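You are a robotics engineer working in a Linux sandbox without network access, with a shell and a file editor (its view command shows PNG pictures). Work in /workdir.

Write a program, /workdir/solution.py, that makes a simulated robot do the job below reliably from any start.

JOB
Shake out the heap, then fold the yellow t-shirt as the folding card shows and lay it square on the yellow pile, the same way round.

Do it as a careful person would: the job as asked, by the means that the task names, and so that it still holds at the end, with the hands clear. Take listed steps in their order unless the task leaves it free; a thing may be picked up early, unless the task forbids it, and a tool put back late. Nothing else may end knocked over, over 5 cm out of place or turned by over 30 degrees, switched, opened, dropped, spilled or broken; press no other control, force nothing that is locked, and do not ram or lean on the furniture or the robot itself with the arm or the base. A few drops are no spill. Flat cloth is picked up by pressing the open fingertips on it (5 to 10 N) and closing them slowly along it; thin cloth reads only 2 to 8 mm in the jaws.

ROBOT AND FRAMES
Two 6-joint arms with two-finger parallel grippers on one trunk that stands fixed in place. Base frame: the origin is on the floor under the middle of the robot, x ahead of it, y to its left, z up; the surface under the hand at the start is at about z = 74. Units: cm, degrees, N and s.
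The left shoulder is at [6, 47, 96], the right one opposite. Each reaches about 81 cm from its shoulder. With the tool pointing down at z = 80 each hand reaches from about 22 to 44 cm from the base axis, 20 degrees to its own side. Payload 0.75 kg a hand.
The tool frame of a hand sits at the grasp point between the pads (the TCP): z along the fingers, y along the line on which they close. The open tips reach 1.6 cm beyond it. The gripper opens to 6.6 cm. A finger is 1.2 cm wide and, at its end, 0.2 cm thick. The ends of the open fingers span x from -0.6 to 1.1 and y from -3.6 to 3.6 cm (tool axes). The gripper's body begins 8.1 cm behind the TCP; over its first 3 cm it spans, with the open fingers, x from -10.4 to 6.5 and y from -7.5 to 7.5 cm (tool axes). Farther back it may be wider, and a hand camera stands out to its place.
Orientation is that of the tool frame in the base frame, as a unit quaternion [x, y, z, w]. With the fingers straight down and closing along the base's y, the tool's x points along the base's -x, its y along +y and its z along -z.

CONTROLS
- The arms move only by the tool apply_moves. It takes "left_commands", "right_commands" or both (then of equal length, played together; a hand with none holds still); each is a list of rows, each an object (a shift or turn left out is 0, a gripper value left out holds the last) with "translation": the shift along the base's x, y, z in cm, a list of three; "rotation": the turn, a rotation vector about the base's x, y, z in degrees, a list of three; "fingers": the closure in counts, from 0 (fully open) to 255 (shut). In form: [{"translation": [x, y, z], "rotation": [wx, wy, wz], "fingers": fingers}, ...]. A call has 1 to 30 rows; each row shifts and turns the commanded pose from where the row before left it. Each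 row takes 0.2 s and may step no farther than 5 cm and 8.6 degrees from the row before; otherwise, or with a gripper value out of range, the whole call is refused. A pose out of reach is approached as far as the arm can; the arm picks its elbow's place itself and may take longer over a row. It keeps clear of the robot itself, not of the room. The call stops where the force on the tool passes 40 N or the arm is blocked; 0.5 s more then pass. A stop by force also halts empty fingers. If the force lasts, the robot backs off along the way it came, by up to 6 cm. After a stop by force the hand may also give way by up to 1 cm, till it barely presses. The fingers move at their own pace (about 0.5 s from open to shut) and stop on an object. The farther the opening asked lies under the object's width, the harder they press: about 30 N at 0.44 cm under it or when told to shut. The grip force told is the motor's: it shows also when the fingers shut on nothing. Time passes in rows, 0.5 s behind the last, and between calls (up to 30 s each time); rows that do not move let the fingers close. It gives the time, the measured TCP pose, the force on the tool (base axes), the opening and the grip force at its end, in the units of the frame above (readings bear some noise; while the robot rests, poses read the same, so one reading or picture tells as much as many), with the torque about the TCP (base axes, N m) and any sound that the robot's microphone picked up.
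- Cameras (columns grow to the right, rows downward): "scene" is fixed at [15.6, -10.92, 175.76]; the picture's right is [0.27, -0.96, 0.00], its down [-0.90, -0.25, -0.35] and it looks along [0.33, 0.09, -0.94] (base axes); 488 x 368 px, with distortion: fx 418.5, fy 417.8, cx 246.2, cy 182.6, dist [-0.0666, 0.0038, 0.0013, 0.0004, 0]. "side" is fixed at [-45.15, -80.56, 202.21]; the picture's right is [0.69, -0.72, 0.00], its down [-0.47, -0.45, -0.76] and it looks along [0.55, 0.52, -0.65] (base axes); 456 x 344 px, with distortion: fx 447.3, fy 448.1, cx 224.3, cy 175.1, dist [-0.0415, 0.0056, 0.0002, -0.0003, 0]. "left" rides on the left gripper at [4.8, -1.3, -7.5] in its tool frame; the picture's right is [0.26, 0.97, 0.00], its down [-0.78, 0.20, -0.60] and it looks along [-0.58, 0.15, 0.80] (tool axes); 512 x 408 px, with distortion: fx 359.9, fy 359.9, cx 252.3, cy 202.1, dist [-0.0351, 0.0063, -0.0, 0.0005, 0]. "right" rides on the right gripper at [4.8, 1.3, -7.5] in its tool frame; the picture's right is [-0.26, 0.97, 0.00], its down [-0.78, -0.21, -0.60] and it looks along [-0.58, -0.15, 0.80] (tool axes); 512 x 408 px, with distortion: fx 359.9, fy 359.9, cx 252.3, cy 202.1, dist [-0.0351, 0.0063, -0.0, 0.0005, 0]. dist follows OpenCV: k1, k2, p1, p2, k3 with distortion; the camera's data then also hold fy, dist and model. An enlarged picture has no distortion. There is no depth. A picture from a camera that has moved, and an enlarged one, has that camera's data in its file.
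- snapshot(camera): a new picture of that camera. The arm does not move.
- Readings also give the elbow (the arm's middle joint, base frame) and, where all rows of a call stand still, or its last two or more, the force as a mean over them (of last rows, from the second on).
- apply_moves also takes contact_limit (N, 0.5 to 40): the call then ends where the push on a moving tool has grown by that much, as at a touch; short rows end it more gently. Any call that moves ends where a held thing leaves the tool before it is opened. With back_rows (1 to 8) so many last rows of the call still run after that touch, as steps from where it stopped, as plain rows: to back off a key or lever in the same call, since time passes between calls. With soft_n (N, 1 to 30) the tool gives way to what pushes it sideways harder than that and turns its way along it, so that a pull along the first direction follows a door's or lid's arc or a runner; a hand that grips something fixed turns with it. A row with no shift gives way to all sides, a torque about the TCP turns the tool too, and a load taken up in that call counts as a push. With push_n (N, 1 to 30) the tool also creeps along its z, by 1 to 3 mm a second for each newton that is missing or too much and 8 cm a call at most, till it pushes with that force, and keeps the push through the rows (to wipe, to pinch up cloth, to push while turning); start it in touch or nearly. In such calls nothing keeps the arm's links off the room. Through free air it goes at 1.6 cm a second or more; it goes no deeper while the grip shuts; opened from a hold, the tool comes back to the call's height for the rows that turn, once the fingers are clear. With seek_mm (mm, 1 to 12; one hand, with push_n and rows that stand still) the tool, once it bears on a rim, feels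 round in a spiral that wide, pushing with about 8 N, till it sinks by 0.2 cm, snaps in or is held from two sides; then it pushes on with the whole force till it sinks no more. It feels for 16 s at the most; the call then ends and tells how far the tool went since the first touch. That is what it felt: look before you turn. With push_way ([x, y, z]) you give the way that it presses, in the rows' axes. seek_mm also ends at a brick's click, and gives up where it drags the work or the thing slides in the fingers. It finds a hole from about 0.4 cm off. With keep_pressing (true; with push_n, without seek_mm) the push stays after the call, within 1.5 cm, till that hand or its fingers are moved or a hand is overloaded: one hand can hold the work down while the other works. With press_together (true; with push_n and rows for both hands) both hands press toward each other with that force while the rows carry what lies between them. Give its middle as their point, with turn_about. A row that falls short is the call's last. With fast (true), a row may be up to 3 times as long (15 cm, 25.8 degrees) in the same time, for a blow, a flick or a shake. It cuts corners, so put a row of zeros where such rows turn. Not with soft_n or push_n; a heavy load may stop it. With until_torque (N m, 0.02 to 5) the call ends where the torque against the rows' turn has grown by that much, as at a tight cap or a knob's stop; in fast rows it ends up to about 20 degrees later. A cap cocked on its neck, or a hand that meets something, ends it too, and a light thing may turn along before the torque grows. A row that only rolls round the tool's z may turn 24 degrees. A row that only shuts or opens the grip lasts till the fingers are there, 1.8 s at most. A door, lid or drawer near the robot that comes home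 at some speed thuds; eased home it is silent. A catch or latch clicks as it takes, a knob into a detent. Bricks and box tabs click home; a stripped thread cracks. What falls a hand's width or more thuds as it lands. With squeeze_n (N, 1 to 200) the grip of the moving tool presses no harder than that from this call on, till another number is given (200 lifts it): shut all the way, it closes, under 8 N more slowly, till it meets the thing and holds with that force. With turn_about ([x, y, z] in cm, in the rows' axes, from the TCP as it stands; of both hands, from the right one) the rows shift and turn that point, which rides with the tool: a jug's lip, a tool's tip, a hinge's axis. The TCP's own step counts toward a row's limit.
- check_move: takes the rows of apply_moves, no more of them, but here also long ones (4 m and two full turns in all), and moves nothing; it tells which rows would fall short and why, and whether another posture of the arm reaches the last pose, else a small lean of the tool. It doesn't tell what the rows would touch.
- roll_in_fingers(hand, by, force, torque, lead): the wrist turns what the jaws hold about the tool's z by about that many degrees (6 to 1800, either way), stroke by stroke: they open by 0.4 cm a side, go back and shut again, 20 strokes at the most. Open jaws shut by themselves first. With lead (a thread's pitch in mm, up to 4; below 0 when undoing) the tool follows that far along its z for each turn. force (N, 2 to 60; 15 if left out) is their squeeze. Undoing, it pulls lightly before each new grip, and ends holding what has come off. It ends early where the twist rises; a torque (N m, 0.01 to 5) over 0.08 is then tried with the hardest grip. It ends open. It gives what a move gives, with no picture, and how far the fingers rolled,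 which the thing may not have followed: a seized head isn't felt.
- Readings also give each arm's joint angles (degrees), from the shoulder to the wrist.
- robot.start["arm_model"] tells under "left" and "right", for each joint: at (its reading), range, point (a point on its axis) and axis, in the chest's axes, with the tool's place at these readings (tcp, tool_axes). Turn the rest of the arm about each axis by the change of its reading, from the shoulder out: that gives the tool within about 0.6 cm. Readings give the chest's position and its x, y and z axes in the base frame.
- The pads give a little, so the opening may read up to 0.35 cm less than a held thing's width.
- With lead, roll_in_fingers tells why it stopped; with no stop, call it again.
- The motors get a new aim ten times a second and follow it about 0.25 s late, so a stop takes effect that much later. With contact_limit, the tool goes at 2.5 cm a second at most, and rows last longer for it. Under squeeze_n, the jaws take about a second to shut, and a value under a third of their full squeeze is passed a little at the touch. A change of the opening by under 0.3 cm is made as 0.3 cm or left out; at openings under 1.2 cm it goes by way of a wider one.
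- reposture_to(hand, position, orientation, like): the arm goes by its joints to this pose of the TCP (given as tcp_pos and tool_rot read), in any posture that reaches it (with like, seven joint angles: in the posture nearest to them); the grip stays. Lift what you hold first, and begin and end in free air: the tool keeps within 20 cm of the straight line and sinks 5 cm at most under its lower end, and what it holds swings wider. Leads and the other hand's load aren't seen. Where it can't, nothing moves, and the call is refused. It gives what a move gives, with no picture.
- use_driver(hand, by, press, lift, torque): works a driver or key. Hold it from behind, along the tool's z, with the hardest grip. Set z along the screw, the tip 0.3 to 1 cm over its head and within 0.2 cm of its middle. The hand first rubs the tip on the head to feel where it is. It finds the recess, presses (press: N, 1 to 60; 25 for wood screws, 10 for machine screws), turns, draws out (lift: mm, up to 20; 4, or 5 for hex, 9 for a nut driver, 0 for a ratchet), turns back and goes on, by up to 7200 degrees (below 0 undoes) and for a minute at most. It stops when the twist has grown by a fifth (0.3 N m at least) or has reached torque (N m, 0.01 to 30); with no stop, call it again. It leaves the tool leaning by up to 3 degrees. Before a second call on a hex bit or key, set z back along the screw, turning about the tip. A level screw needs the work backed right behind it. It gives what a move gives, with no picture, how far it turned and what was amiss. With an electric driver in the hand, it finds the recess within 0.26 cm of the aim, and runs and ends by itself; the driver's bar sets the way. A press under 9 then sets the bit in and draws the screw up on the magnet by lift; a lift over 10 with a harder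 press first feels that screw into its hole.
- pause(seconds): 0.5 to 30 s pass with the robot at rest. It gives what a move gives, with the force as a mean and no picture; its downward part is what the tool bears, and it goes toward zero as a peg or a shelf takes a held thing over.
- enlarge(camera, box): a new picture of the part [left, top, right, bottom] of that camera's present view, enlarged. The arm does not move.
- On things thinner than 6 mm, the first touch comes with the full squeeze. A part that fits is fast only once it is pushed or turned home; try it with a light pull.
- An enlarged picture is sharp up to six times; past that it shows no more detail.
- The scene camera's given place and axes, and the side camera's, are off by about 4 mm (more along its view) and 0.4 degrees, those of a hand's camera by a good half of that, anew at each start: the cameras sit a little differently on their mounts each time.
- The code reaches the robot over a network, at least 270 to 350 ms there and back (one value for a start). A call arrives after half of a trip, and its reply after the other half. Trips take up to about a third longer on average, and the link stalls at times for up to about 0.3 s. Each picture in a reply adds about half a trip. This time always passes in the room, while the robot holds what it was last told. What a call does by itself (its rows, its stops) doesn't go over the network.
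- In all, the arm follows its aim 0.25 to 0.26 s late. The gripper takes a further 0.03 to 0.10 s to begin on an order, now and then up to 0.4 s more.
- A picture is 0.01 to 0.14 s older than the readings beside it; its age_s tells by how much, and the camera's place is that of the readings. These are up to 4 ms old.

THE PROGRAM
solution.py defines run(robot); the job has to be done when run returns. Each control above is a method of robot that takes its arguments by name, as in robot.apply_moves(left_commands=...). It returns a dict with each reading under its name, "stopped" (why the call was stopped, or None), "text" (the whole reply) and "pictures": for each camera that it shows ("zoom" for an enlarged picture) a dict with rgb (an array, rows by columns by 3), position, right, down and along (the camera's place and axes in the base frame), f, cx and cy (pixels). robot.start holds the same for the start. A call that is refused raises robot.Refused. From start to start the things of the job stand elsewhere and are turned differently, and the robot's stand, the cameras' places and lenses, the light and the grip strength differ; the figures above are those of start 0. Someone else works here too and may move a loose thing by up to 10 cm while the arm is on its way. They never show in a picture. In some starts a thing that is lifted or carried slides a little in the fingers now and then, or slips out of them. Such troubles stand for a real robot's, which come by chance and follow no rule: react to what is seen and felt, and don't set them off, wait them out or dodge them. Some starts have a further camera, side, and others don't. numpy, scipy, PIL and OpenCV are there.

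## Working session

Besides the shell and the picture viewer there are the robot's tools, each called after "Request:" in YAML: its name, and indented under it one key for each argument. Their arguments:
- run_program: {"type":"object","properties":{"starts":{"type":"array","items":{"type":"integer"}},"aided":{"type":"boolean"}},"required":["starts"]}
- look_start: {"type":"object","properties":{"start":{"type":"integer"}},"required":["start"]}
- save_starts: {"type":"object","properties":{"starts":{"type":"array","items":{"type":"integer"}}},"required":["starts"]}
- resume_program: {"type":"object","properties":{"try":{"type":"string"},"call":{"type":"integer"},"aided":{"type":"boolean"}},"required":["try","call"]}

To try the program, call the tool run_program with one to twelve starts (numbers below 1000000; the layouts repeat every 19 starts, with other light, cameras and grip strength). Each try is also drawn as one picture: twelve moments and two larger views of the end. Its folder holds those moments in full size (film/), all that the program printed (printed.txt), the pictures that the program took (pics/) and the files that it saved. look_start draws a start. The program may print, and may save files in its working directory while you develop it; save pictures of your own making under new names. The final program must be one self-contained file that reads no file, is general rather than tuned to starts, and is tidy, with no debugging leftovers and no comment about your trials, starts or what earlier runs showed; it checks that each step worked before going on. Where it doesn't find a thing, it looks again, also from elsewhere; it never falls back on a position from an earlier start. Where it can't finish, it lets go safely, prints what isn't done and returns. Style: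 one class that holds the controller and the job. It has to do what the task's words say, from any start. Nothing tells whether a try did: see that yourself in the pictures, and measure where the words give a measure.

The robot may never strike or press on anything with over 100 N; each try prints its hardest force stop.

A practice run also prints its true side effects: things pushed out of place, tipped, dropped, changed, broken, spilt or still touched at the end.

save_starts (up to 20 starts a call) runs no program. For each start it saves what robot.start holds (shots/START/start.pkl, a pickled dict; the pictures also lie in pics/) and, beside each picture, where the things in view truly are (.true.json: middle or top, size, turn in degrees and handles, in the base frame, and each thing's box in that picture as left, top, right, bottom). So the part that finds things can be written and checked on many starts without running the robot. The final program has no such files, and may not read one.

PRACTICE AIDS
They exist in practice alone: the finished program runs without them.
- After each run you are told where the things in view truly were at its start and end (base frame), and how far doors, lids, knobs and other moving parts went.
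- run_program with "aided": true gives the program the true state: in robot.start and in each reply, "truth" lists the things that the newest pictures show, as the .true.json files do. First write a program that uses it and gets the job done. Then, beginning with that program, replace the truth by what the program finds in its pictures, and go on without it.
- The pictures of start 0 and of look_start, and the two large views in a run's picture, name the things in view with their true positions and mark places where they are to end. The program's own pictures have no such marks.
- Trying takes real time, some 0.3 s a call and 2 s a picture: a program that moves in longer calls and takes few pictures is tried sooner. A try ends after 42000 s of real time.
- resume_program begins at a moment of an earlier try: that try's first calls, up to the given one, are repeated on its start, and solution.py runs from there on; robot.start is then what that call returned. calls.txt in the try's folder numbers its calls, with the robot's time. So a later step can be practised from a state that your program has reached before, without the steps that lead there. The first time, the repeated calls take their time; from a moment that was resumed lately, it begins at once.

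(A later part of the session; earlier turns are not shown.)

```bash
cd /workdir; cat dev/core2.py
```

```text
import time, os, sys, pickle
import numpy as np, cv2
from scipy import ndimage
from scipy.spatial.transform import Rotation as Rot

HANDS=('left','right')
TABLE=74.0
UP=np.array([0,0,1.])
SHOULDER={'left':np.array([6,47,96.]),'right':np.array([6,-47,96.])}
UPPER_ARM,FOREARM,HAND,TIP=30.6,30.0,20.0,1.6
DOWN=Rot.from_quat([0,1,0,0])
def norm(v): return np.linalg.norm(v,axis=-1)
def unit(v):
    v=np.asarray(v,float); return v/norm(v)
def heading(deg): return np.stack([np.cos(np.radians(deg)),np.sin(np.radians(deg))],-1)
def bearing(v): return np.degrees(np.arctan2(v[1],v[0]))
def wrap(a,period=360): return (a+period/2)%period-period/2
def at(p,z): return np.array([p[0],p[1],z],float)
def swing(tilt):
    tilt=np.asarray(tilt,float)
    return Rot.from_rotvec(np.stack([tilt[...,1],-tilt[...,0],0*tilt[...,0]],-1),degrees=True)
def orientation(q): return swing(q[3:5])*Rot.from_euler('z',q[5],degrees=True)*DOWN
def arm_can(h,tip,tilts,stretch=57.5):
    d=swing(tilts).apply(-UP)
    w=tip-(HAND+TIP)*d-SHOULDER[h]; r=norm(w); flat=norm(w[...,:2])
    pitch=np.arctan2(w[...,2],flat)-np.arccos(np.clip((FOREARM**2+r*r-UPPER_ARM**2)/(2*FOREARM*r),-1,1))
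    out=(d[...,:2]*w[...,:2]).sum(-1)/flat
    along=out*np.cos(pitch)+d[...,2]*np.sin(pitch); below=out*np.sin(pitch)-d[...,2]*np.cos(pitch)
    return (r<=stretch)&(flat>14)&(along<np.cos(np.radians(15)))&(along>-.4)&(below>0)
LEANS=np.array(sorted(np.arange(-60,130.5,.5),key=abs))
def within_reach(h,q):
    q=np.array(q,float)
    for _ in range(200):
        tilts=q[3:5]+LEANS[:,None]*unit(q[:2]-SHOULDER[h][:2])
        for stretch in(57.5,58.2,58.8):
            ok=arm_can(h,q[:3],tilts,stretch)
            if ok.any():
                q[3:5]=tilts[ok.argmax()]; return q
        away=q[:3]-SHOULDER[h]
        q[:2]-=.25*unit(away[:2])*np.sign(norm(away)-45)
    return q
def project(pic, P):
    d=np.asarray(P,float)-np.asarray(pic['position'])
    z=d@np.asarray(pic['along']); x=d@np.asarray(pic['right'])/z; y=d@np.asarray(pic['down'])/z
    if pic.get('dist') is not None:
        k1,k2,p1,p2,k3=pic['dist']; r2=x*x+y*y; g=1+k1*r2+k2*r2*r2+k3*r2**3
        x,y=x*g+2*p1*x*y+p2*(r2+2*x*x), y*g+p1*(r2+2*y*y)+2*p2*x*y
    return np.stack([pic['f']*x+pic['cx'], pic.get('fy',pic['f'])*y+pic['cy']],-1)
X1,Y1,PX,NR,NC=90.,60.,5,400,600
def cell(p): p=np.asarray(p,float); return np.stack([(Y1-p[...,1])*PX,(X1-p[...,0])*PX],-1)
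def place(c): c=np.asarray(c,float); return np.stack([X1-c[...,1]/PX,Y1-c[...,0]/PX],-1)
GRID=place(np.stack(np.meshgrid(np.arange(NC),np.arange(NR)),-1))
def ortho(pic,z=TABLE+.4):
    uv=project(pic,np.dstack([GRID,np.full(GRID.shape[:2],z)])).astype(np.float32)
    return cv2.remap(pic['rgb'],uv[...,0],uv[...,1],cv2.INTER_LINEAR)
def chroma(im):
    im=cv2.GaussianBlur(im.astype(np.float32),(0,0),.8)+4
    return np.log(im[...,0]*im[...,1])/2-np.log(im[...,2])
def disc(r): n=2*int(round(r*PX))+1; return cv2.getStructuringElement(cv2.MORPH_ELLIPSE,(n,n))
def counts(opening): return int(round(255*(1-opening/6.6)))

class Ctl:
    def __init__(s,robot):
        s.robot=robot; s.r=robot.start; s.t0=time.time(); s.n=0; s.nv=0
        s.aim={}; s.cmd={}
        for h in HANDS: s.sync(h)
        s.lf=open('log.txt','w',buffering=1)
        s.scene=None; s.mode=0
    def say(s,*a): print(*a,file=s.lf)
    def rot(s,h): return Rot.from_quat(s.r[h+'_tool_rot'])
    def tip(s,h): return np.array(s.r[h+'_tcp_pos'])+TIP*s.rot(h).apply(UP)
    def width(s,h): return s.r[h+'_gripper_width']
    def radial(s,h,p): return bearing(np.asarray(p)[:2]-SHOULDER[h][:2])
    def sync(s,h):
        d=s.rot(h).apply(UP); tilt=d[:2]/max(norm(d[:2]),1e-9)*np.degrees(np.arctan2(norm(d[:2]),-d[2]))
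        az=s.radial(h,s.tip(h))
        twist=az+wrap(bearing((swing(tilt).inv()*s.rot(h)).apply([-1,0,0]))-az)
        s.cmd[h]=np.r_[s.tip(h),tilt,twist]; s.aim[h]=s.cmd[h].copy()
    def pose(s,h,p=None,z=None,tilt=None,twist=None):
        q=np.full(6,np.nan)
        if p is not None: q[:len(p)]=p
        if z is not None: q[2]=z
        if tilt is not None: q[3:5]=tilt
        if twist is not None: q[5]=twist
        return q
    def log(s,tag='',hands=HANDS):
        r=s.r
        s.say(f"[{s.n}] {tag} wall {time.time()-s.t0:.0f} t {r['time_s']}",r['stopped'] or '', r['text'].split('time_s')[0].strip()[:300] if not r['stopped'] else '')
        for h in hands:
            s.say('    ',h[0],np.round(s.tip(h),1),'err',np.round(s.tip(h)-s.cmd[h][:3],2),'lean',round(norm(s.cmd[h][3:5])),'clamp',round(norm(s.cmd[h][:3]-s.aim[h][:3]),1),'F',r[h+'_contact_force'],'w',r[h+'_gripper_width'],r[h+'_grasp_force'],'q',np.round(r[h+'_joint angles']).astype(int))
        for t in r.get('truth') or []:
            if t['name']=='yellow t-shirt':
                s.T=t; s.say('     T',t['own_corners'],'neck',t['neck'],'open',t['lies_open'],'top',t['top_z'])
    def call(s,name,**kw):
        r=getattr(s.robot,name)(**kw); s.n+=1
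        if 'left_tcp_pos' in r: s.r=r
        return r
    def rows(s,leg,hands,speed):
        """One leg (hand -> pose or list of poses; fingers, rows, speed) as rows for each hand."""
        speed=leg.get('speed',speed); turn=22 if speed>4.6 else 7.5
        keys={h:np.vstack([s.aim[h],leg.get(h,s.aim[h])]) for h in hands}
        keys={h:np.where(np.isnan(k),s.aim[h],k) for h,k in keys.items()}
        n=max(int(max(norm(np.diff(k[:,:3],axis=0)).sum()/1.5,norm(np.diff(k[:,3:],axis=0)).sum()/4,len(k)))+1 for k in keys.values())
        def sample(k,where,grid): return np.stack([np.interp(where,grid,c) for c in k.T],-1)
        path={h:np.array([s.cmd[h]]+[within_reach(h,q) if h in leg else s.cmd[h] for q in sample(k,np.linspace(0,1,n+1)[1:],np.linspace(0,1,len(k)))]) for h,k in keys.items()}
        effort=np.max([np.maximum(norm(np.diff(p[:,:3],axis=0))/speed,(norm(np.diff(p[:,3:5],axis=0))+abs(np.diff(p[:,5])))/turn) for p in path.values()],0)
        effort=np.r_[0,np.cumsum(effort+1e-6)]
        m=max(int(np.ceil(effort[-1])),leg.get('rows',1)); out={}
        for h in hands:
            qs=sample(path[h],np.linspace(0,effort[-1],m+1),effort)
            R=[orientation(q) for q in qs]; tcp=[q[:3]-TIP*r.apply(UP) for q,r in zip(qs,R)]
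            out[h]=[{'translation':(tcp[i+1]-tcp[i]).tolist(),'rotation':(R[i+1]*R[i].inv()).as_rotvec(degrees=True).tolist()} for i in range(m)]
            opening=leg.get('open'); opening=opening.get(h) if isinstance(opening,dict) else opening
            if opening is not None: out[h][0]['fingers']=counts(opening)
            s.aim[h],s.cmd[h]=keys[h][-1].copy(),qs[-1]
        return out
    def move(s,*legs,speed=4.5,hands=None,tag='',**kw):
        hands=hands or [h for h in HANDS if any(h in leg for leg in legs)]
        parts=[s.rows(leg,hands,speed) for leg in legs]
        rows={h:sum((p[h] for p in parts),[]) for h in hands}
        if max(leg.get('speed',speed) for leg in legs)>4.6: kw['fast']=True
        for i in range(0,len(rows[hands[0]]),30):
            s.call('apply_moves',**{h+'_commands':rows[h][i:i+30] for h in hands},**kw)
            if s.r['stopped']: break
        s.log(tag,hands)
        for h in hands:
            if s.r['stopped'] or ('push_n' not in kw and norm(s.tip(h)-s.cmd[h][:3])>3.5):
                s.say('!! resync',h); s.sync(h)
        return not s.r['stopped']
    def snap(s,cam='scene'):
        p=s.call('snapshot',camera=cam)['pictures'][cam]
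        if cam=='scene': s.scene=p
        return p
    def zoom_on(s,pts,cam='scene'):
        ref=s.robot.start['pictures'][cam] if s.scene is None or cam!='scene' else s.scene
        uv=project(ref,np.array(pts,float)); H,W=ref['rgb'].shape[:2]
        lo=np.clip(uv.min(0),0,[W-8,H-8]); hi=np.clip(uv.max(0),lo+8,[W,H])
        return s.call('enlarge',camera=cam,box=[int(lo[0]),int(lo[1]),int(hi[0]),int(hi[1])])['pictures']['zoom']
    def zoom_at(s,p,half,cam='scene'):
        return s.zoom_on([at(np.asarray(p)[:2]+[i*half,j*half],p[2] if len(p)>2 else TABLE) for i,j in((1,0),(-1,0),(0,1),(0,-1))],cam)
    def save(s,name,im):
        s.nv+=1; cv2.imwrite(f'v{s.nv:02d}_{name}.png',im[:,:,::-1])
    def park(s,*hands):
        hands=hands or HANDS
        P={'left':[20,62,104],'right':[20,-66,104]}
        s.move({h:s.pose(h,z=max(s.aim[h][2],88)) for h in hands},{h:s.pose(h,P[h],tilt=0,twist=s.radial(h,P[h])) for h in hands},speed=12,tag='park')
    def grip_pose(s,h,p,across=None,z=TABLE,turn=0,care=1):
        """Fingertips level at p, closing as nearly along the bearing across as the arm allows."""
        az=s.radial(h,p); want=az if across is None else az+wrap(across-90-az-turn,180)+turn
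        twist,lean=(g.ravel() for g in np.meshgrid(az+np.arange(-110,111,2.5),np.arange(-30,47.,1)))
        ok=arm_can(h,at(p,z),lean[:,None]*heading(twist),57.4)
        if not ok.any(): ok=arm_can(h,at(p,z),lean[:,None]*heading(twist),58.7)
        if not ok.any(): return None
        k=np.argmin(np.where(ok,care*abs(twist-want)+.5*abs(lean),1e9))
        return np.r_[p[:2],z,lean[k]*heading(twist[k]),twist[k]]
    def pinch(s,grips,opening=3.5,force=6,clear=12):
        hands=list(grips)
        def above(d): return {h:grips[h]+[0,0,d,0,0,0] for h in hands}
        s.move(dict(above(clear),open=opening,speed=12),{'rows':1},dict(above(1.8),speed=3.5),tag='over')
        fix={h:s.aim[h]+np.r_[(s.cmd[h][:3]-s.tip(h))-[0,0,.9],0,0,0] for h in hands}
        side={h:np.r_[.06*heading(grips[h][5]),0,0,0,0] for h in hands}
        steps=[dict({h:fix[h]+side[h]*(k%2) for h in hands},open=w) for k,w in enumerate(np.linspace(opening,0,int(opening/.55)+1)[1:],1)]
        if s.mode==0:
            s.move(fix,{'rows':3},*steps,{'rows':2},push_n=force,push_way=[0,0,-1],tag='pinch0')
        elif s.mode==1:
            s.move(fix,{'rows':3},{'open':0},push_n=force,push_way=[0,0,-1],squeeze_n=60,tag='pinch1')
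        else:
            s.move({h:fix[h]-[0,0,.9,0,0,0] for h in hands},{'rows':1},tag='press')
            for k in range(4):
                light=[h for h in hands if s.r[h+'_contact_force'][2]<3.5]
                if not light: break
                s.move({h:s.aim[h]-[0,0,.4,0,0,0] for h in light},tag='press')
            fix={h:s.aim[h].copy() for h in hands}
            steps=[dict({h:fix[h]+side[h]*(k%2) for h in hands},open=w) for k,w in enumerate(np.linspace(opening,0,int(opening/.55)+1)[1:],1)]
            s.move(*steps,{'rows':1},tag='pinch2')
        if s.mode<2:
            for h in hands: s.cmd[h][2]=s.aim[h][2]=s.tip(h)[2]-.6
        return [h for h in hands if s.width(h)<.05]
    def release(s,*hands,opening=3.0,rise=8):
        s.move({'open':opening},{h:s.pose(h,z=s.aim[h][2]+rise) for h in hands},speed=3,tag='release')
```

```bash
cd /workdir; cat dev/e5.py; echo ------; cat dev/e6.py; echo ------; cat dev/e7.py
```

```text
LAY={0:(25,-52.6),1:(25,-52.6),2:(25,-52.6),3:(25,-52.6),4:(20,-47.6),5:(25,-42.6),6:(25,-52.6),7:(30,-37.6),8:(20,-47.6),9:(30,-57.6),10:(20,-47.6),11:(25,-62.6),12:(20,-37.6),14:(30,-57.6),15:(20,-47.6),16:(25,-42.6),17:(20,-47.6),18:(25,-42.6)}
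def rigid(A,B):
    a,b=A.mean(0),B.mean(0); A=A-a; B=B-b
    th=np.arctan2((A[:,0]*B[:,1]-A[:,1]*B[:,0]).sum(),(A*B).sum()); R=np.array([[np.cos(th),-np.sin(th)],[np.sin(th),np.cos(th)]])
    return R,b-R@a,norm(A@R.T-B)
class Exp(Ctl):
    def C(s,i): return np.array(s.T['own_corners'][i])
    def look(s,name,side=False):
        pic=s.zoom_on([[18,s.yl+12,74],[18,s.box-6,74],[78,s.yl+12,74],[78,s.box-6,74]])
        im=ortho(pic).copy()
        for i,c in enumerate([(0,160,0),(0,90,0),(0,255,255),(0,120,255)]): cv2.circle(im,tuple(int(v) for v in cell(s.C(i)[:2])),4,c,1)
        cv2.circle(im,tuple(int(v) for v in cell(s.T['neck'][:2])),4,(255,255,255),1)
        s.save(name,im); s.say('  look',name,s.n,s.T['corners'])
        if side: s.snap('side')
        return pic
    def carry(s,h,p,tilt=0):
        az=s.radial(h,p); return s.pose(h,p,tilt=tilt,twist=np.clip(s.aim[h][5],az-70,az+70))
    def shake(s,hands,amp=12,n=2):
        top={h:s.aim[h].copy() for h in hands}; low={h:top[h]-[0,0,amp,0,0,0] for h in hands}
        s.move(*[low,{},top,{}]*n,speed=14,tag='shake')
    def take(s,grips,**kw):
        """grips: hand -> (corner xy, interior direction, inset)"""
        for k in range(3):
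            G={}
            for h,(p,u,inset) in grips.items():
                g=s.grip_pose(h,p[:2]+unit(u[:2])*(inset+.8*k),bearing(u),care=1 if inset<1.5 else .15)
                if g is None: s.say('!! unreachable',h,p); return False
                G[h]=g
            s.say('  grips',{h:np.round(g,1).tolist() for h,g in G.items()})
            mode=s.mode
            if k: s.mode=0
            miss=s.pinch(G,**kw); s.mode=mode
            if not miss: return True
            s.say('!! miss',miss); s.release(*miss); grips={h:grips[h] for h in miss}
        return False
    def near(s,h,i): return norm(s.C(i)-s.tip(h))<6
    def unfold(s):
        mid=np.array(s.T['centre'][:2]); S=2 if not s.cycle else int(2+(s.C(3)[2]>s.C(2)[2]+.3))
        H,S2=S-2,5-S
        if s.grip_pose('right',s.C(S)) is None or norm(s.C(S)[:2]-SHOULDER['right'][:2])>72:
            if not s.take({'left':(s.C(S),mid-s.C(S)[:2],2.0)}): return False
            x=max(38,s.edge+12)
            s.move({'left':s.pose('left',z=82),'speed':4},{'left':s.carry('left',[x,5,112])},{'left':s.carry('left',[x,-14,112])},{'left':s.carry('left',[x,-14,94])},{'left':s.carry('left',[x,3,76]),'speed':4},speed=7,tag='shift')
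            s.release('left'); s.park('left'); s.look('shift'); mid=np.array(s.T['centre'][:2])
        if not s.take({'right':(s.C(S),mid-s.C(S)[:2],2.0)}): return False
        x=max(40,s.edge+14); y0=min(s.pile_edge-4,10); y1=max(y0-50,s.box+3)
        s.move({'right':s.pose('right',z=82),'speed':4},{'right':s.carry('right',[41,-15,142])},speed=10,tag='lift')
        if not s.near('right',S): s.say('!! not S')
        s.shake(['right'])
        s.move({'right':s.carry('right',[x,y0,132]),'speed':7},{},{'right':s.pose('right',z=125)},{'right':s.carry('right',[x,y1,TABLE+15+(50-y0+y1)])},tag='line')
        s.look('line')
        if not s.take({'left':(s.C(H),s.tip('right')-s.C(H),1.8)}): return False
        yl=min(s.pile_edge-3,8); D=51
        def both(x,z,zr=None,yr=yl-D): return {'left':s.carry('left',[x,yl,z]),'right':s.carry('right',[x,yr,zr or z])}
        s.move({'left':s.pose('left',z=80),'speed':3},both(44,100),both(46,124),speed=8,tag='raise')
        s.shake(HANDS)
        s.snap('side')
        s.move(both(60,112),both(s.edge+14,88,90),both(s.edge+3,77,80,max(yl-D+2,s.box+3)),tag='diag')
        s.release('right'); s.park('right'); s.look('diag')
        s.S2,s.H=S2,H
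        if s.C(S2)[0]<s.edge+26 or not s.near('left',H):
            s.say('!! diag failed'); s.release('left'); s.park('left'); return False
        inner=(s.C(S)+s.C(H))/2-s.C(S2)
        return s.take({'right':(s.C(S2),inner,1.8)})
    def side_lay(s,tau,drag=3):
        n,a=heading(s.psi),heading(s.psi-90); O=s.hem+36*a
        w=-n*np.cos(np.radians(tau))-a*np.sin(np.radians(tau))
        G={'right':O-23.3*n-.8*a,'left':O-13.8*n-34.0*a}; low=w@(O+26*n); gap=norm(G['right']-G['left'])
        def stage(s0,lift=0,back=0):
            P={}
            for h in HANDS:
                d=w@G[h]-s0; P[h]=at(G[h]-w*(max(d,0)+drag*(1-(s0-low)/50)-back),TABLE+1.2+max(d,0)+lift)
            lim=s.card-3
            L=P['left'].copy(); L[0]=min(L[0],lim); L=within_reach('left',s.carry('left',L))[:3]
            R=P['right']; R=within_reach('right',s.carry('right',R))[:3]
            if R[0]<23: R[2]+=23-R[0]; R[0]=23
            v=R-L
            if norm(v)>gap: R[1]=L[1]-np.sqrt(gap**2-v[0]**2-v[2]**2)
            return {'left':s.carry('left',L),'right':s.carry('right',R)}
        top=stage(low,14,22)
        s.move({h:s.pose(h,z=s.aim[h][2]+5) for h in HANDS},top,speed=7,tag='hold')
        s.shake(HANDS)
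        s.snap('side'); s.snap()
        path=[stage(s0) for s0 in np.arange(low,w@G['right']+1,2.)]
        s.move(stage(low,2),{'rows':2},{h:[p[h] for p in path] for h in HANDS},speed=4,tag='sidelay')
        s.look('side',True)
    def frame(s,far):
        A=np.array([[16,-36.3],[26,0],[0,9],[-16,-36.3]]); B=np.array([s.C(far-2+(1 if far==2 else -1))[:2],s.C(far)[:2],s.T['neck'][:2],s.C(far-2)[:2]])
        R,t,res=rigid(A*[1,-1],B); s.say('  fit',np.round(t,1),round(bearing(R[:,0]),1),np.round(res,1))
        return t,R[:,0],-R[:,1],res.max()
    def fold_side(s,O,n,a,sign,F=10.4):
        legs={}
        for h,(u,v) in{'right':(23.3,-.8),'left':(13.8,-34.2)}.items():
            end=at(O+sign*(2*F+.4-u)*n+v*a,TABLE+1.6); q0=s.aim[h]; q1=s.carry(h,end,tilt=sign*s.flean*n)
            t=np.linspace(0,np.pi,12)[1:,None]
            legs[h]=q0+(q1-q0)*(1-np.cos(t))/2+np.sin(t)*[0,0,.55*(u-F)+1,0,0,0]
        s.move(legs,speed=3,tag='fold')
        s.release(*HANDS); s.park()
    def go(s):
        start=int(os.getcwd().split('start')[-1]) if 'start' in os.getcwd() else 0
        s.edge,s.box=LAY[start%19]; s.box+=3.1
        s.mode,tau,s.flean,opening,drag=VAR.get(start,(0,0,30,3.5,3))
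        s.park(); r=s.call('snapshot',camera='scene'); s.scene=r['pictures']['scene']
        T={t['name']:t for t in s.robot.start['truth'][::-1]}; T.update({t['name']:t for t in s.r['truth'][::-1]})
        pl=T['folded yellow t-shirt']; pc=np.array(pl['centre'][:2]); c=heading(pl['yaw']+90)
        s.pile_edge=pc[1]-12.2*abs(c[1])-10.8*abs(c[0]); s.card={4:60,17:60,12:64}.get(start%19,66)
        s.yl=max(s.box+49.5,min(s.pile_edge-6.5,6)); s.psi=10-max(0,s.yl-6)*.9; s.hem=np.array([max(41,s.edge+14),s.yl])
        s.say('var',VAR.get(start),'pile',pc,pl['yaw'],'hem',s.hem)
        s.zoom_at(at(pc,78),18); s.zoom_at(s.T['centre'],20)
        cal=[]
        for h,P,tl in(('right',[50,-25,92],60),('left',[48,8,92],-60)):
            s.move({h:s.pose(h,P,tilt=[0,tl],twist=s.radial(h,P)),'open':0},speed=12,tag='cal')
            cal.append((h,s.tip(h),s.r[h+'_tool_rot'],s.zoom_at(s.tip(h),9))); s.park(h)
        pickle.dump(cal,open('cal.pkl','wb'))
        for s.cycle in range(2):
            if s.unfold(): break
            if time.time()-s.t0>1800: return
            s.release(*HANDS); s.park()
        else: return
        far=5-s.S2
        for k in range(2):
            s.side_lay(tau,drag)
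            O,n,a,err=s.frame(far)
            if err<3: break
        else: return
        s.fold_side(O,n,a,-1); s.look('fold1')
        if not s.take({'right':(s.C(far),-n-.5*a,1.8),'left':(s.C(3-far),a-n,1.9)},opening=opening): return
        s.fold_side(O,n,a,1); s.look('fold2',True)
        if not s.take({'right':(O-36.3*a,a,1.0)},opening=opening): return
        q0=s.aim['right']; q1=s.pose('right',at(O+9.8*a,TABLE+2),tilt=-20*a,twist=q0[5])
        t=np.linspace(0,np.pi,20)[1:,None]
        s.move({'right':q0+(q1-q0)*(1-np.cos(t))/2+np.sin(t)*[0,0,11,0,0,0]},speed=3.5,tag='hemfold')
        s.release('right'); s.park('right'); s.look('fold3',True)
        e=s.edge_of(O,n,a)
        d=(2-e[1])/-a[1]
        if not s.take({'right':(e,a,1.0)},opening=opening): return
        g=s.grip_pose('right',s.aim['right'][:2]-d*a,bearing(a),turn=0); g[2]=TABLE+1
        s.move({'right':s.pose('right',z=TABLE+1.5)},{'right':g},speed=3.5,tag='drag')
        s.release('right'); s.park('right'); s.look('drag')
        e=s.edge_of(O,n,a)
        if not s.take({'left':(e,a,1.0)},opening=opening): return
        tw=s.aim['left'][5]+wrap(bearing(c)-bearing(-a))
        end=pc-(12.2-2.3)*c
        s.move({'left':s.pose('left',z=78),'speed':2},{'left':s.pose('left',z=106,tilt=0)},{'left':s.pose('left',end+25*c,twist=tw)},speed=3.5,tag='hang')
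        s.zoom_at(at(s.tip('left'),92),22); s.zoom_at(at(s.tip('left'),92),22,'side')
        s.move({'left':s.pose('left',z=78.1+23.5)},{'left':s.pose('left',at(end,78.1+1.8),tilt=15*c)},speed=3,tag='place')
        s.release('left'); s.park('left')
        pic=s.zoom_at(at(pc,78),20); s.save('end',ortho(pic,79)); s.zoom_at(at(pc,78),20,'side'); s.log('end'); s.say(s.T)
    def edge_of(s,O,n,a):
        K=np.array(s.T['corners'])[:,:2]; K=K[np.argsort(K@a)]; return K[:2].mean(0)
VAR={0:(0,0,30,3.5,3),1:(1,8,30,3.5,3),3:(2,0,0,3.5,3),4:(0,8,0,2.5,3),5:(1,0,30,2.5,3),26:(2,8,30,2.5,3),9:(0,0,0,3.5,0),11:(1,0,0,2.5,6),12:(2,0,30,3.5,6),14:(0,8,30,2.5,6),16:(1,8,0,3.5,0),17:(2,0,30,2.5,0)}
def run(robot):
    Exp(robot).go()
------
def run(robot):
    s=Ctl(robot); s.park(); s.snap()
    def piles(tag):
        P=[t for t in s.r['truth'] if t['name']=='folded yellow t-shirt']
        s.say('  P',tag,[(t['centre'],t['yaw'],t['tilt']) for t in P]); return P[0]
    s.call('pause',seconds=.5)
    pl=[t for t in robot.start['truth'] if t['name']=='folded yellow t-shirt'][0]
    pc=np.array(pl['centre'][:2]); r=heading(pl['yaw']); home=pc.copy()
    for sign,d in((1,11),(-1,11)):
        u=r*sign; p=pc-u*14.5; tw=s.radial('left',p); tw+=wrap(bearing(u)-tw,180)
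        s.move({'left':s.pose('left',at(p,90),tilt=0,twist=tw),'open':6.6,'speed':10},{},{'left':s.pose('left',z=74.8),'speed':3.5},tag='down')
        for k in range(3):
            ok=s.move({'left':s.pose('left',pc-u*(11.3-d*k/2))},speed=1.2,tag='push'); s.snap(); s.call('pause',seconds=.5); pl=piles('push')
            if not ok or norm(s.r['left_contact_force'])>25: break
        s.move({'left':s.pose('left',s.aim['left'][:2]-u*2.5)},{'left':s.pose('left',z=90)},tag='up')
        pc=np.array(pl['centre'][:2]); r=heading(pl['yaw'])
    s.park(); s.snap(); s.call('pause',seconds=.5); piles('end')
------
def run(robot):
    s=Ctl(robot); s.park(); s.snap(); rng=np.random.default_rng(5); out=[]
    cam=np.array(s.scene['position']); H,W=s.scene['rgb'].shape[:2]
    T={t['name']:t for t in robot.start['truth'][::-1]}
    def rec(h,kind,pic):
        out.append(dict(h=h,kind=kind,tip=s.tip(h),quat=s.r[h+'_tool_rot'],q=s.r[h+'_joint angles'],pic=pic,cmd=s.cmd[h].copy(),F=s.r[h+'_contact_force']))
    for h in HANDS:
        n=0
        while n<30:
            p=np.array([rng.uniform(34,52),rng.uniform(-18,35) if h=='left' else rng.uniform(-35,12),rng.uniform(88,93)])
            tilt=heading(rng.uniform(-180,180))*rng.uniform(15,55); tw=s.radial(h,p)+rng.uniform(-50,50)
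            if not arm_can(h,p,tilt[None])[0]: continue
            q=np.r_[p,tilt,tw]; v=orientation(q).inv().apply(unit(cam-p))
            uv=project(s.scene,p)
            if not(20<uv[0]<W-20 and 20<uv[1]<H-20): continue
            if v[2]<-np.cos(np.radians(42)) or abs(v[1])<.45: continue
            s.move({h:q,'open':0},{'rows':1},speed=10); rec(h,'tip',s.zoom_at(s.tip(h),6)); n+=1
            if n%10==0:
                for d in([0,4,0,0,0,0],[0,-4,0,0,0,0],[4,0,0,0,0,0],[-4,0,0,0,0,0],[0,0,4,0,0,0],[0,0,-3,0,0,0],[0,0,0,0,0,20],[0,0,0,0,0,-20]):
                    s.move({h:q+d},{'rows':1},{h:q},{'rows':1}); rec(h,'back',s.zoom_at(s.tip(h),6))
        things=[T['folded yellow t-shirt']] if h=='left' else [t for k,t in T.items() if 'box' in k][:1]
        for t in things:
            c=np.array(t['centre'])
            s.move({h:s.pose(h,z=95,tilt=0)},speed=10)
            for dz,dt in((12,0),(7,0),(7,45),(7,-45),(3.5,0)):
                s.move({h:s.pose(h,at(c,c[2]+dz+1),tilt=0,twist=s.radial(h,c)+dt),'open':4},{'rows':1}); rec(h,'hand',s.snap(h))
        s.park(h)
    zs=[s.zoom_at(T['folded yellow t-shirt']['centre'],18)]
    pickle.dump((out,zs,robot.start['truth'],robot.start['arm_model']),open('cal.pkl','wb'))
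```

```bash
cd /workdir; cat tmp/t1.py; cat tmp/fit.py; cat dev/geo.py; cat dev/mock.py; cat dev/mont.py; ls runs/008_start0 runs/009_start5 runs/009_start17
```

```text
import sys,time; sys.path.insert(0,'dev')
import pickle, glob, json
from mont import montage
from geo import load_pic
exec(open('src/a_base.py').read())
exec(open('dev/e5.py').read().split('def rigid')[0])
bad=[]
for s in list(range(38))+[45]:
    p=pickle.load(open(f'shots/{s}/start.pkl','rb'))['pictures']['scene']
    e=find_front_edge(top_view(p,TABLE)); t=LAY.get(s%19,(37,0))[0]
    bad.append(f"{s}:{e[0]-t:+.1f}/{e[1]:.0f}")
print(' '.join(bad))
ims=[]
for s in (0,1,3,4,5,9,11,12,14,16,17,26):
    p=load_pic(f'runs/008_start{s}/pics/002_scene.png'); truth=pickle.load(open(f'runs/010_start{s}/cal.pkl','rb'))[2]
    t=[t for t in truth if t['name']=='folded yellow t-shirt'][0]; sh=[t for t in truth if t['name']=='yellow t-shirt'][0]
    t0=time.time(); v=top_view(p); t1=time.time(); f=find_folded(top_view(p,PILE_TOP)); t2=time.time()
    cam=np.array(p['position']); 
    cover=np.zeros(GRID_SHAPE,bool)
    for z in (TABLE,PILE_TOP):
        q=cam[:2]+(GRID-cam[:2])*(cam[2]-z)/(cam[2]-TABLE-.4); cover|=(abs(local(q,f))<FOLDED_HALF+(.6,.6)).all(-1)
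    shirt=largest(grow(shrink(ndimage.binary_fill_holes(v.yellow)&~cover,.6),.6)&(GRID[...,0]<65))
    c=loose_corner(shirt); err=f[:2]-t['centre'][:2]
    print(s,'pile err',np.round(err,1),round(f[2]-t['yaw']-90,1),'corner err',np.round(c-sh['own_corners'][2][:2]-err,1),round(t1-t0,2),round(t2-t1,2))
    o=v.rgb[:,:,::-1].copy(); o[border(shirt)]=(255,0,0); o[border(cover)]=(0,0,255); cv2.circle(o,tuple(int(x) for x in to_cell(c)),4,(0,255,0),2)
    m=to_cell(np.array(sh['centre'])).astype(int); ims.append(o[m[1]-90:m[1]+90,m[0]-220:m[0]+70])
cv2.imwrite('tmp/a.png',montage(ims,4,None,1))
import pickle,numpy as np
exec(open('dev/core2.py').read().split('class Ctl')[0])
D=pickle.load(open('tmp/tips.pkl','rb')); J=[0,1,3,4,5,6]
def axes(m,q):
    R=Rot.identity(); t=np.zeros(3); out=[]
    for j in J:
        a=R.apply(m['axis'][j]); p=R.apply(m['point'][j])+t; out.append((a,p+[0,0,96]))
        S=Rot.from_rotvec(a*(q[j]-m['at'][j]),degrees=True); R=S*R; t=S.apply(t-p)+p
    return out
def design(l,model,sag):
    ax=axes(model[l['h']],l['q']); ray=l['tip']-l['cam']; P=np.array([[1,0,-ray[0]/ray[2]],[0,1,-ray[1]/ray[2]]])
    Jt=np.array([np.cross(a,l['tip']-p) for a,p in ax]).T*np.pi/180
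    d=Rot.from_quat(l['quat']).apply(UP); com=l['tip']-12*d
    tq=np.array([a@np.cross(com-p,-UP) for a,p in ax])
    A=np.zeros((3,12+6+4)); k=HANDS.index(l['h'])*6; A[:,k:k+6]=Jt
    A[:,12:15]=np.eye(3); A[:,15:18]=np.array([np.cross(e,ray) for e in np.eye(3)]).T*np.pi/180
    A[:,18:22]=(Jt*tq)[:,1:5]/np.array([40,25,10,10])
    return P@A
for sag in(0,1):
  print('sag',sag)
  for s,(L,model) in D.items():
    A=np.array([design(l,model,sag) for l in L]); b=np.array([(l['seen']-l['tip'])[:2] for l in L])
    sig=np.r_[[1.5]*12,[.4]*3,[.4]*3,[1.5*sag+1e-6]*4]; w=np.ones(len(L))
    for it in range(6):
        Aw=(A*w[:,None,None]).reshape(-1,22)*sig/.1; x=sig*np.linalg.solve(Aw.T@Aw+np.eye(22),Aw.T@(b*w[:,None]).ravel()/.1)
        r=norm(A@x-b); w=1/np.sqrt(1+(r/.25)**2)
    print(s,'res med %.2f p90 %.2f'%(np.median(r),np.percentile(r,90)),np.round(x[:6],1),np.round(x[6:12],1),np.round(x[12:18],1),np.round(x[18:],1) if sag else '')
import numpy as np, cv2, pickle, json
def project(pic, P):
    P=np.asarray(P,float)
    d=P-np.asarray(pic['position'])
    z=d@np.asarray(pic['along']); x=d@np.asarray(pic['right'])/z; y=d@np.asarray(pic['down'])/z
    if pic.get('dist') is not None:
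        k1,k2,p1,p2,k3=pic['dist']; r2=x*x+y*y; g=1+k1*r2+k2*r2*r2+k3*r2**3
        x,y=x*g+2*p1*x*y+p2*(r2+2*x*x), y*g+p1*(r2+2*y*y)+2*p2*x*y
    return np.stack([pic['f']*x+pic['cx'], pic.get('fy',pic['f'])*y+pic['cy']],-1)
def ortho(pic,z=74,x0=10,x1=95,y0=-70,y1=70,s=4):
    xs=x1-(np.arange(int((x1-x0)*s))+.5)/s; ys=y1-(np.arange(int((y1-y0)*s))+.5)/s
    X,Y=np.meshgrid(xs,ys,indexing='ij')
    uv=project(pic,np.stack([X,Y,np.full_like(X,z)],-1)).astype(np.float32)
    return cv2.remap(pic['rgb'],uv[...,0],uv[...,1],cv2.INTER_CUBIC)
def grid(im,x0=10,x1=95,y0=-70,y1=70,s=4,step=10):
    im=im.copy()
    for x in range(int(np.ceil(x0/step))*step,int(x1)+1,step):
        r=int((x1-x)*s); 
        cv2.putText(im,str(x),(0,r),0,0.35,(255,0,0),1)
        for y in range(int(np.ceil(y0/step))*step,int(y1)+1,step):
            c=int((y1-y)*s); cv2.circle(im,(c,r),1,(255,0,0),-1)
    for y in range(int(np.ceil(y0/step))*step,int(y1)+1,step):
        cv2.putText(im,str(y),(int((y1-y)*s)-8,im.shape[0]-3),0,0.35,(255,0,0),1)
    return im
def load_pic(path):
    d=json.load(open(path[:-4]+'.json')); d['rgb']=cv2.imread(path)[:,:,::-1].copy(); return d
"""Kinematics-free stand-in for the robot, to catch plain errors before a real run."""
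import pickle,sys,os,json,numpy as np,copy
from scipy.spatial.transform import Rotation as Rot
class Mock:
    class Refused(Exception): pass
    def __init__(s,start):
        s.start=pickle.load(open(f'/workdir/shots/{start}/start.pkl','rb'))
        s.start['truth']=json.load(open(f'/workdir/shots/{start}/pics/000_scene.true.json'))['things']
        s.r={k:copy.deepcopy(v) for k,v in s.start.items() if k!='pictures'}; s.r['pictures']={}
    def apply_moves(s,left_commands=None,right_commands=None,fast=False,**kw):
        if left_commands and right_commands: assert len(left_commands)==len(right_commands)
        s.r=dict(s.r)
        for h,rows in(('left',left_commands),('right',right_commands)):
            if not rows: continue
            assert 1<=len(rows)<=30
            for row in rows:
                t=np.array(row.get('translation',[0,0,0])); w=np.array(row.get('rotation',[0,0,0]))
                assert np.linalg.norm(t)<=(15 if fast else 5) and np.linalg.norm(w)<=(25.8 if fast else 8.6),row
                s.r[h+'_tcp_pos']=np.round(s.r[h+'_tcp_pos']+t,3).tolist()
                s.r[h+'_tool_rot']=(Rot.from_rotvec(w,degrees=True)*Rot.from_quat(s.r[h+'_tool_rot'])).as_quat().tolist()
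                if 'fingers' in row: assert 0<=row['fingers']<=255; s.r[h+'_gripper_width']=max(.3,6.6*(1-row['fingers']/255))
        s.r['time_s']=round(s.r['time_s']+.2*len(left_commands or right_commands)+.9,1)
        return s.r
    def snapshot(s,camera): return {'pictures':{camera:s.start['pictures'][camera]},'stopped':None,'text':''}
    def enlarge(s,camera,box): return {'pictures':{'zoom':s.start['pictures'][camera]},'stopped':None,'text':''}
    def pause(s,seconds): return s.r
if __name__=='__main__':
    d='/workdir/tmp/mock/start'+sys.argv[1]; os.makedirs(d,exist_ok=True); os.chdir(d)
    sys.path.insert(0,'/workdir'); import solution
    solution.run(Mock(int(sys.argv[1])))
import cv2, numpy as np, sys
def montage(imgs, cols, labels=None, scale=1.0):
    h=max(i.shape[0] for i in imgs); w=max(i.shape[1] for i in imgs)
    rows=(len(imgs)+cols-1)//cols
    M=np.zeros((rows*h,cols*w,3),np.uint8)
    for k,i in enumerate(imgs):
        r,c=divmod(k,cols)
        M[r*h:r*h+i.shape[0],c*w:c*w+i.shape[1]]=i
        if labels: cv2.putText(M,str(labels[k]),(c*w+4,r*h+18),0,0.6,(0,0,255),2)
    if scale!=1: M=cv2.resize(M,None,fx=scale,fy=scale,interpolation=cv2.INTER_AREA)
    return M
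if __name__=='__main__':
    out=sys.argv[1]; cols=int(sys.argv[2]); scale=float(sys.argv[3]); fs=sys.argv[4:]
    cv2.imwrite(out,montage([cv2.imread(f) for f in fs],cols,[f.split('/')[-1][:-4] for f in fs],scale))
runs/008_start0:
cal.pkl
calls.txt
film
film.png
log.txt
pics
printed.txt
solution.py
v01_line.png
v02_diag.png
v03_side.png
v04_side.png

runs/009_start17:
calls.txt
film
film.png
log.txt
pics
printed.txt
solution.py

runs/009_start5:
calls.txt
film
film.png
log.txt
pics
printed.txt
solution.py
```

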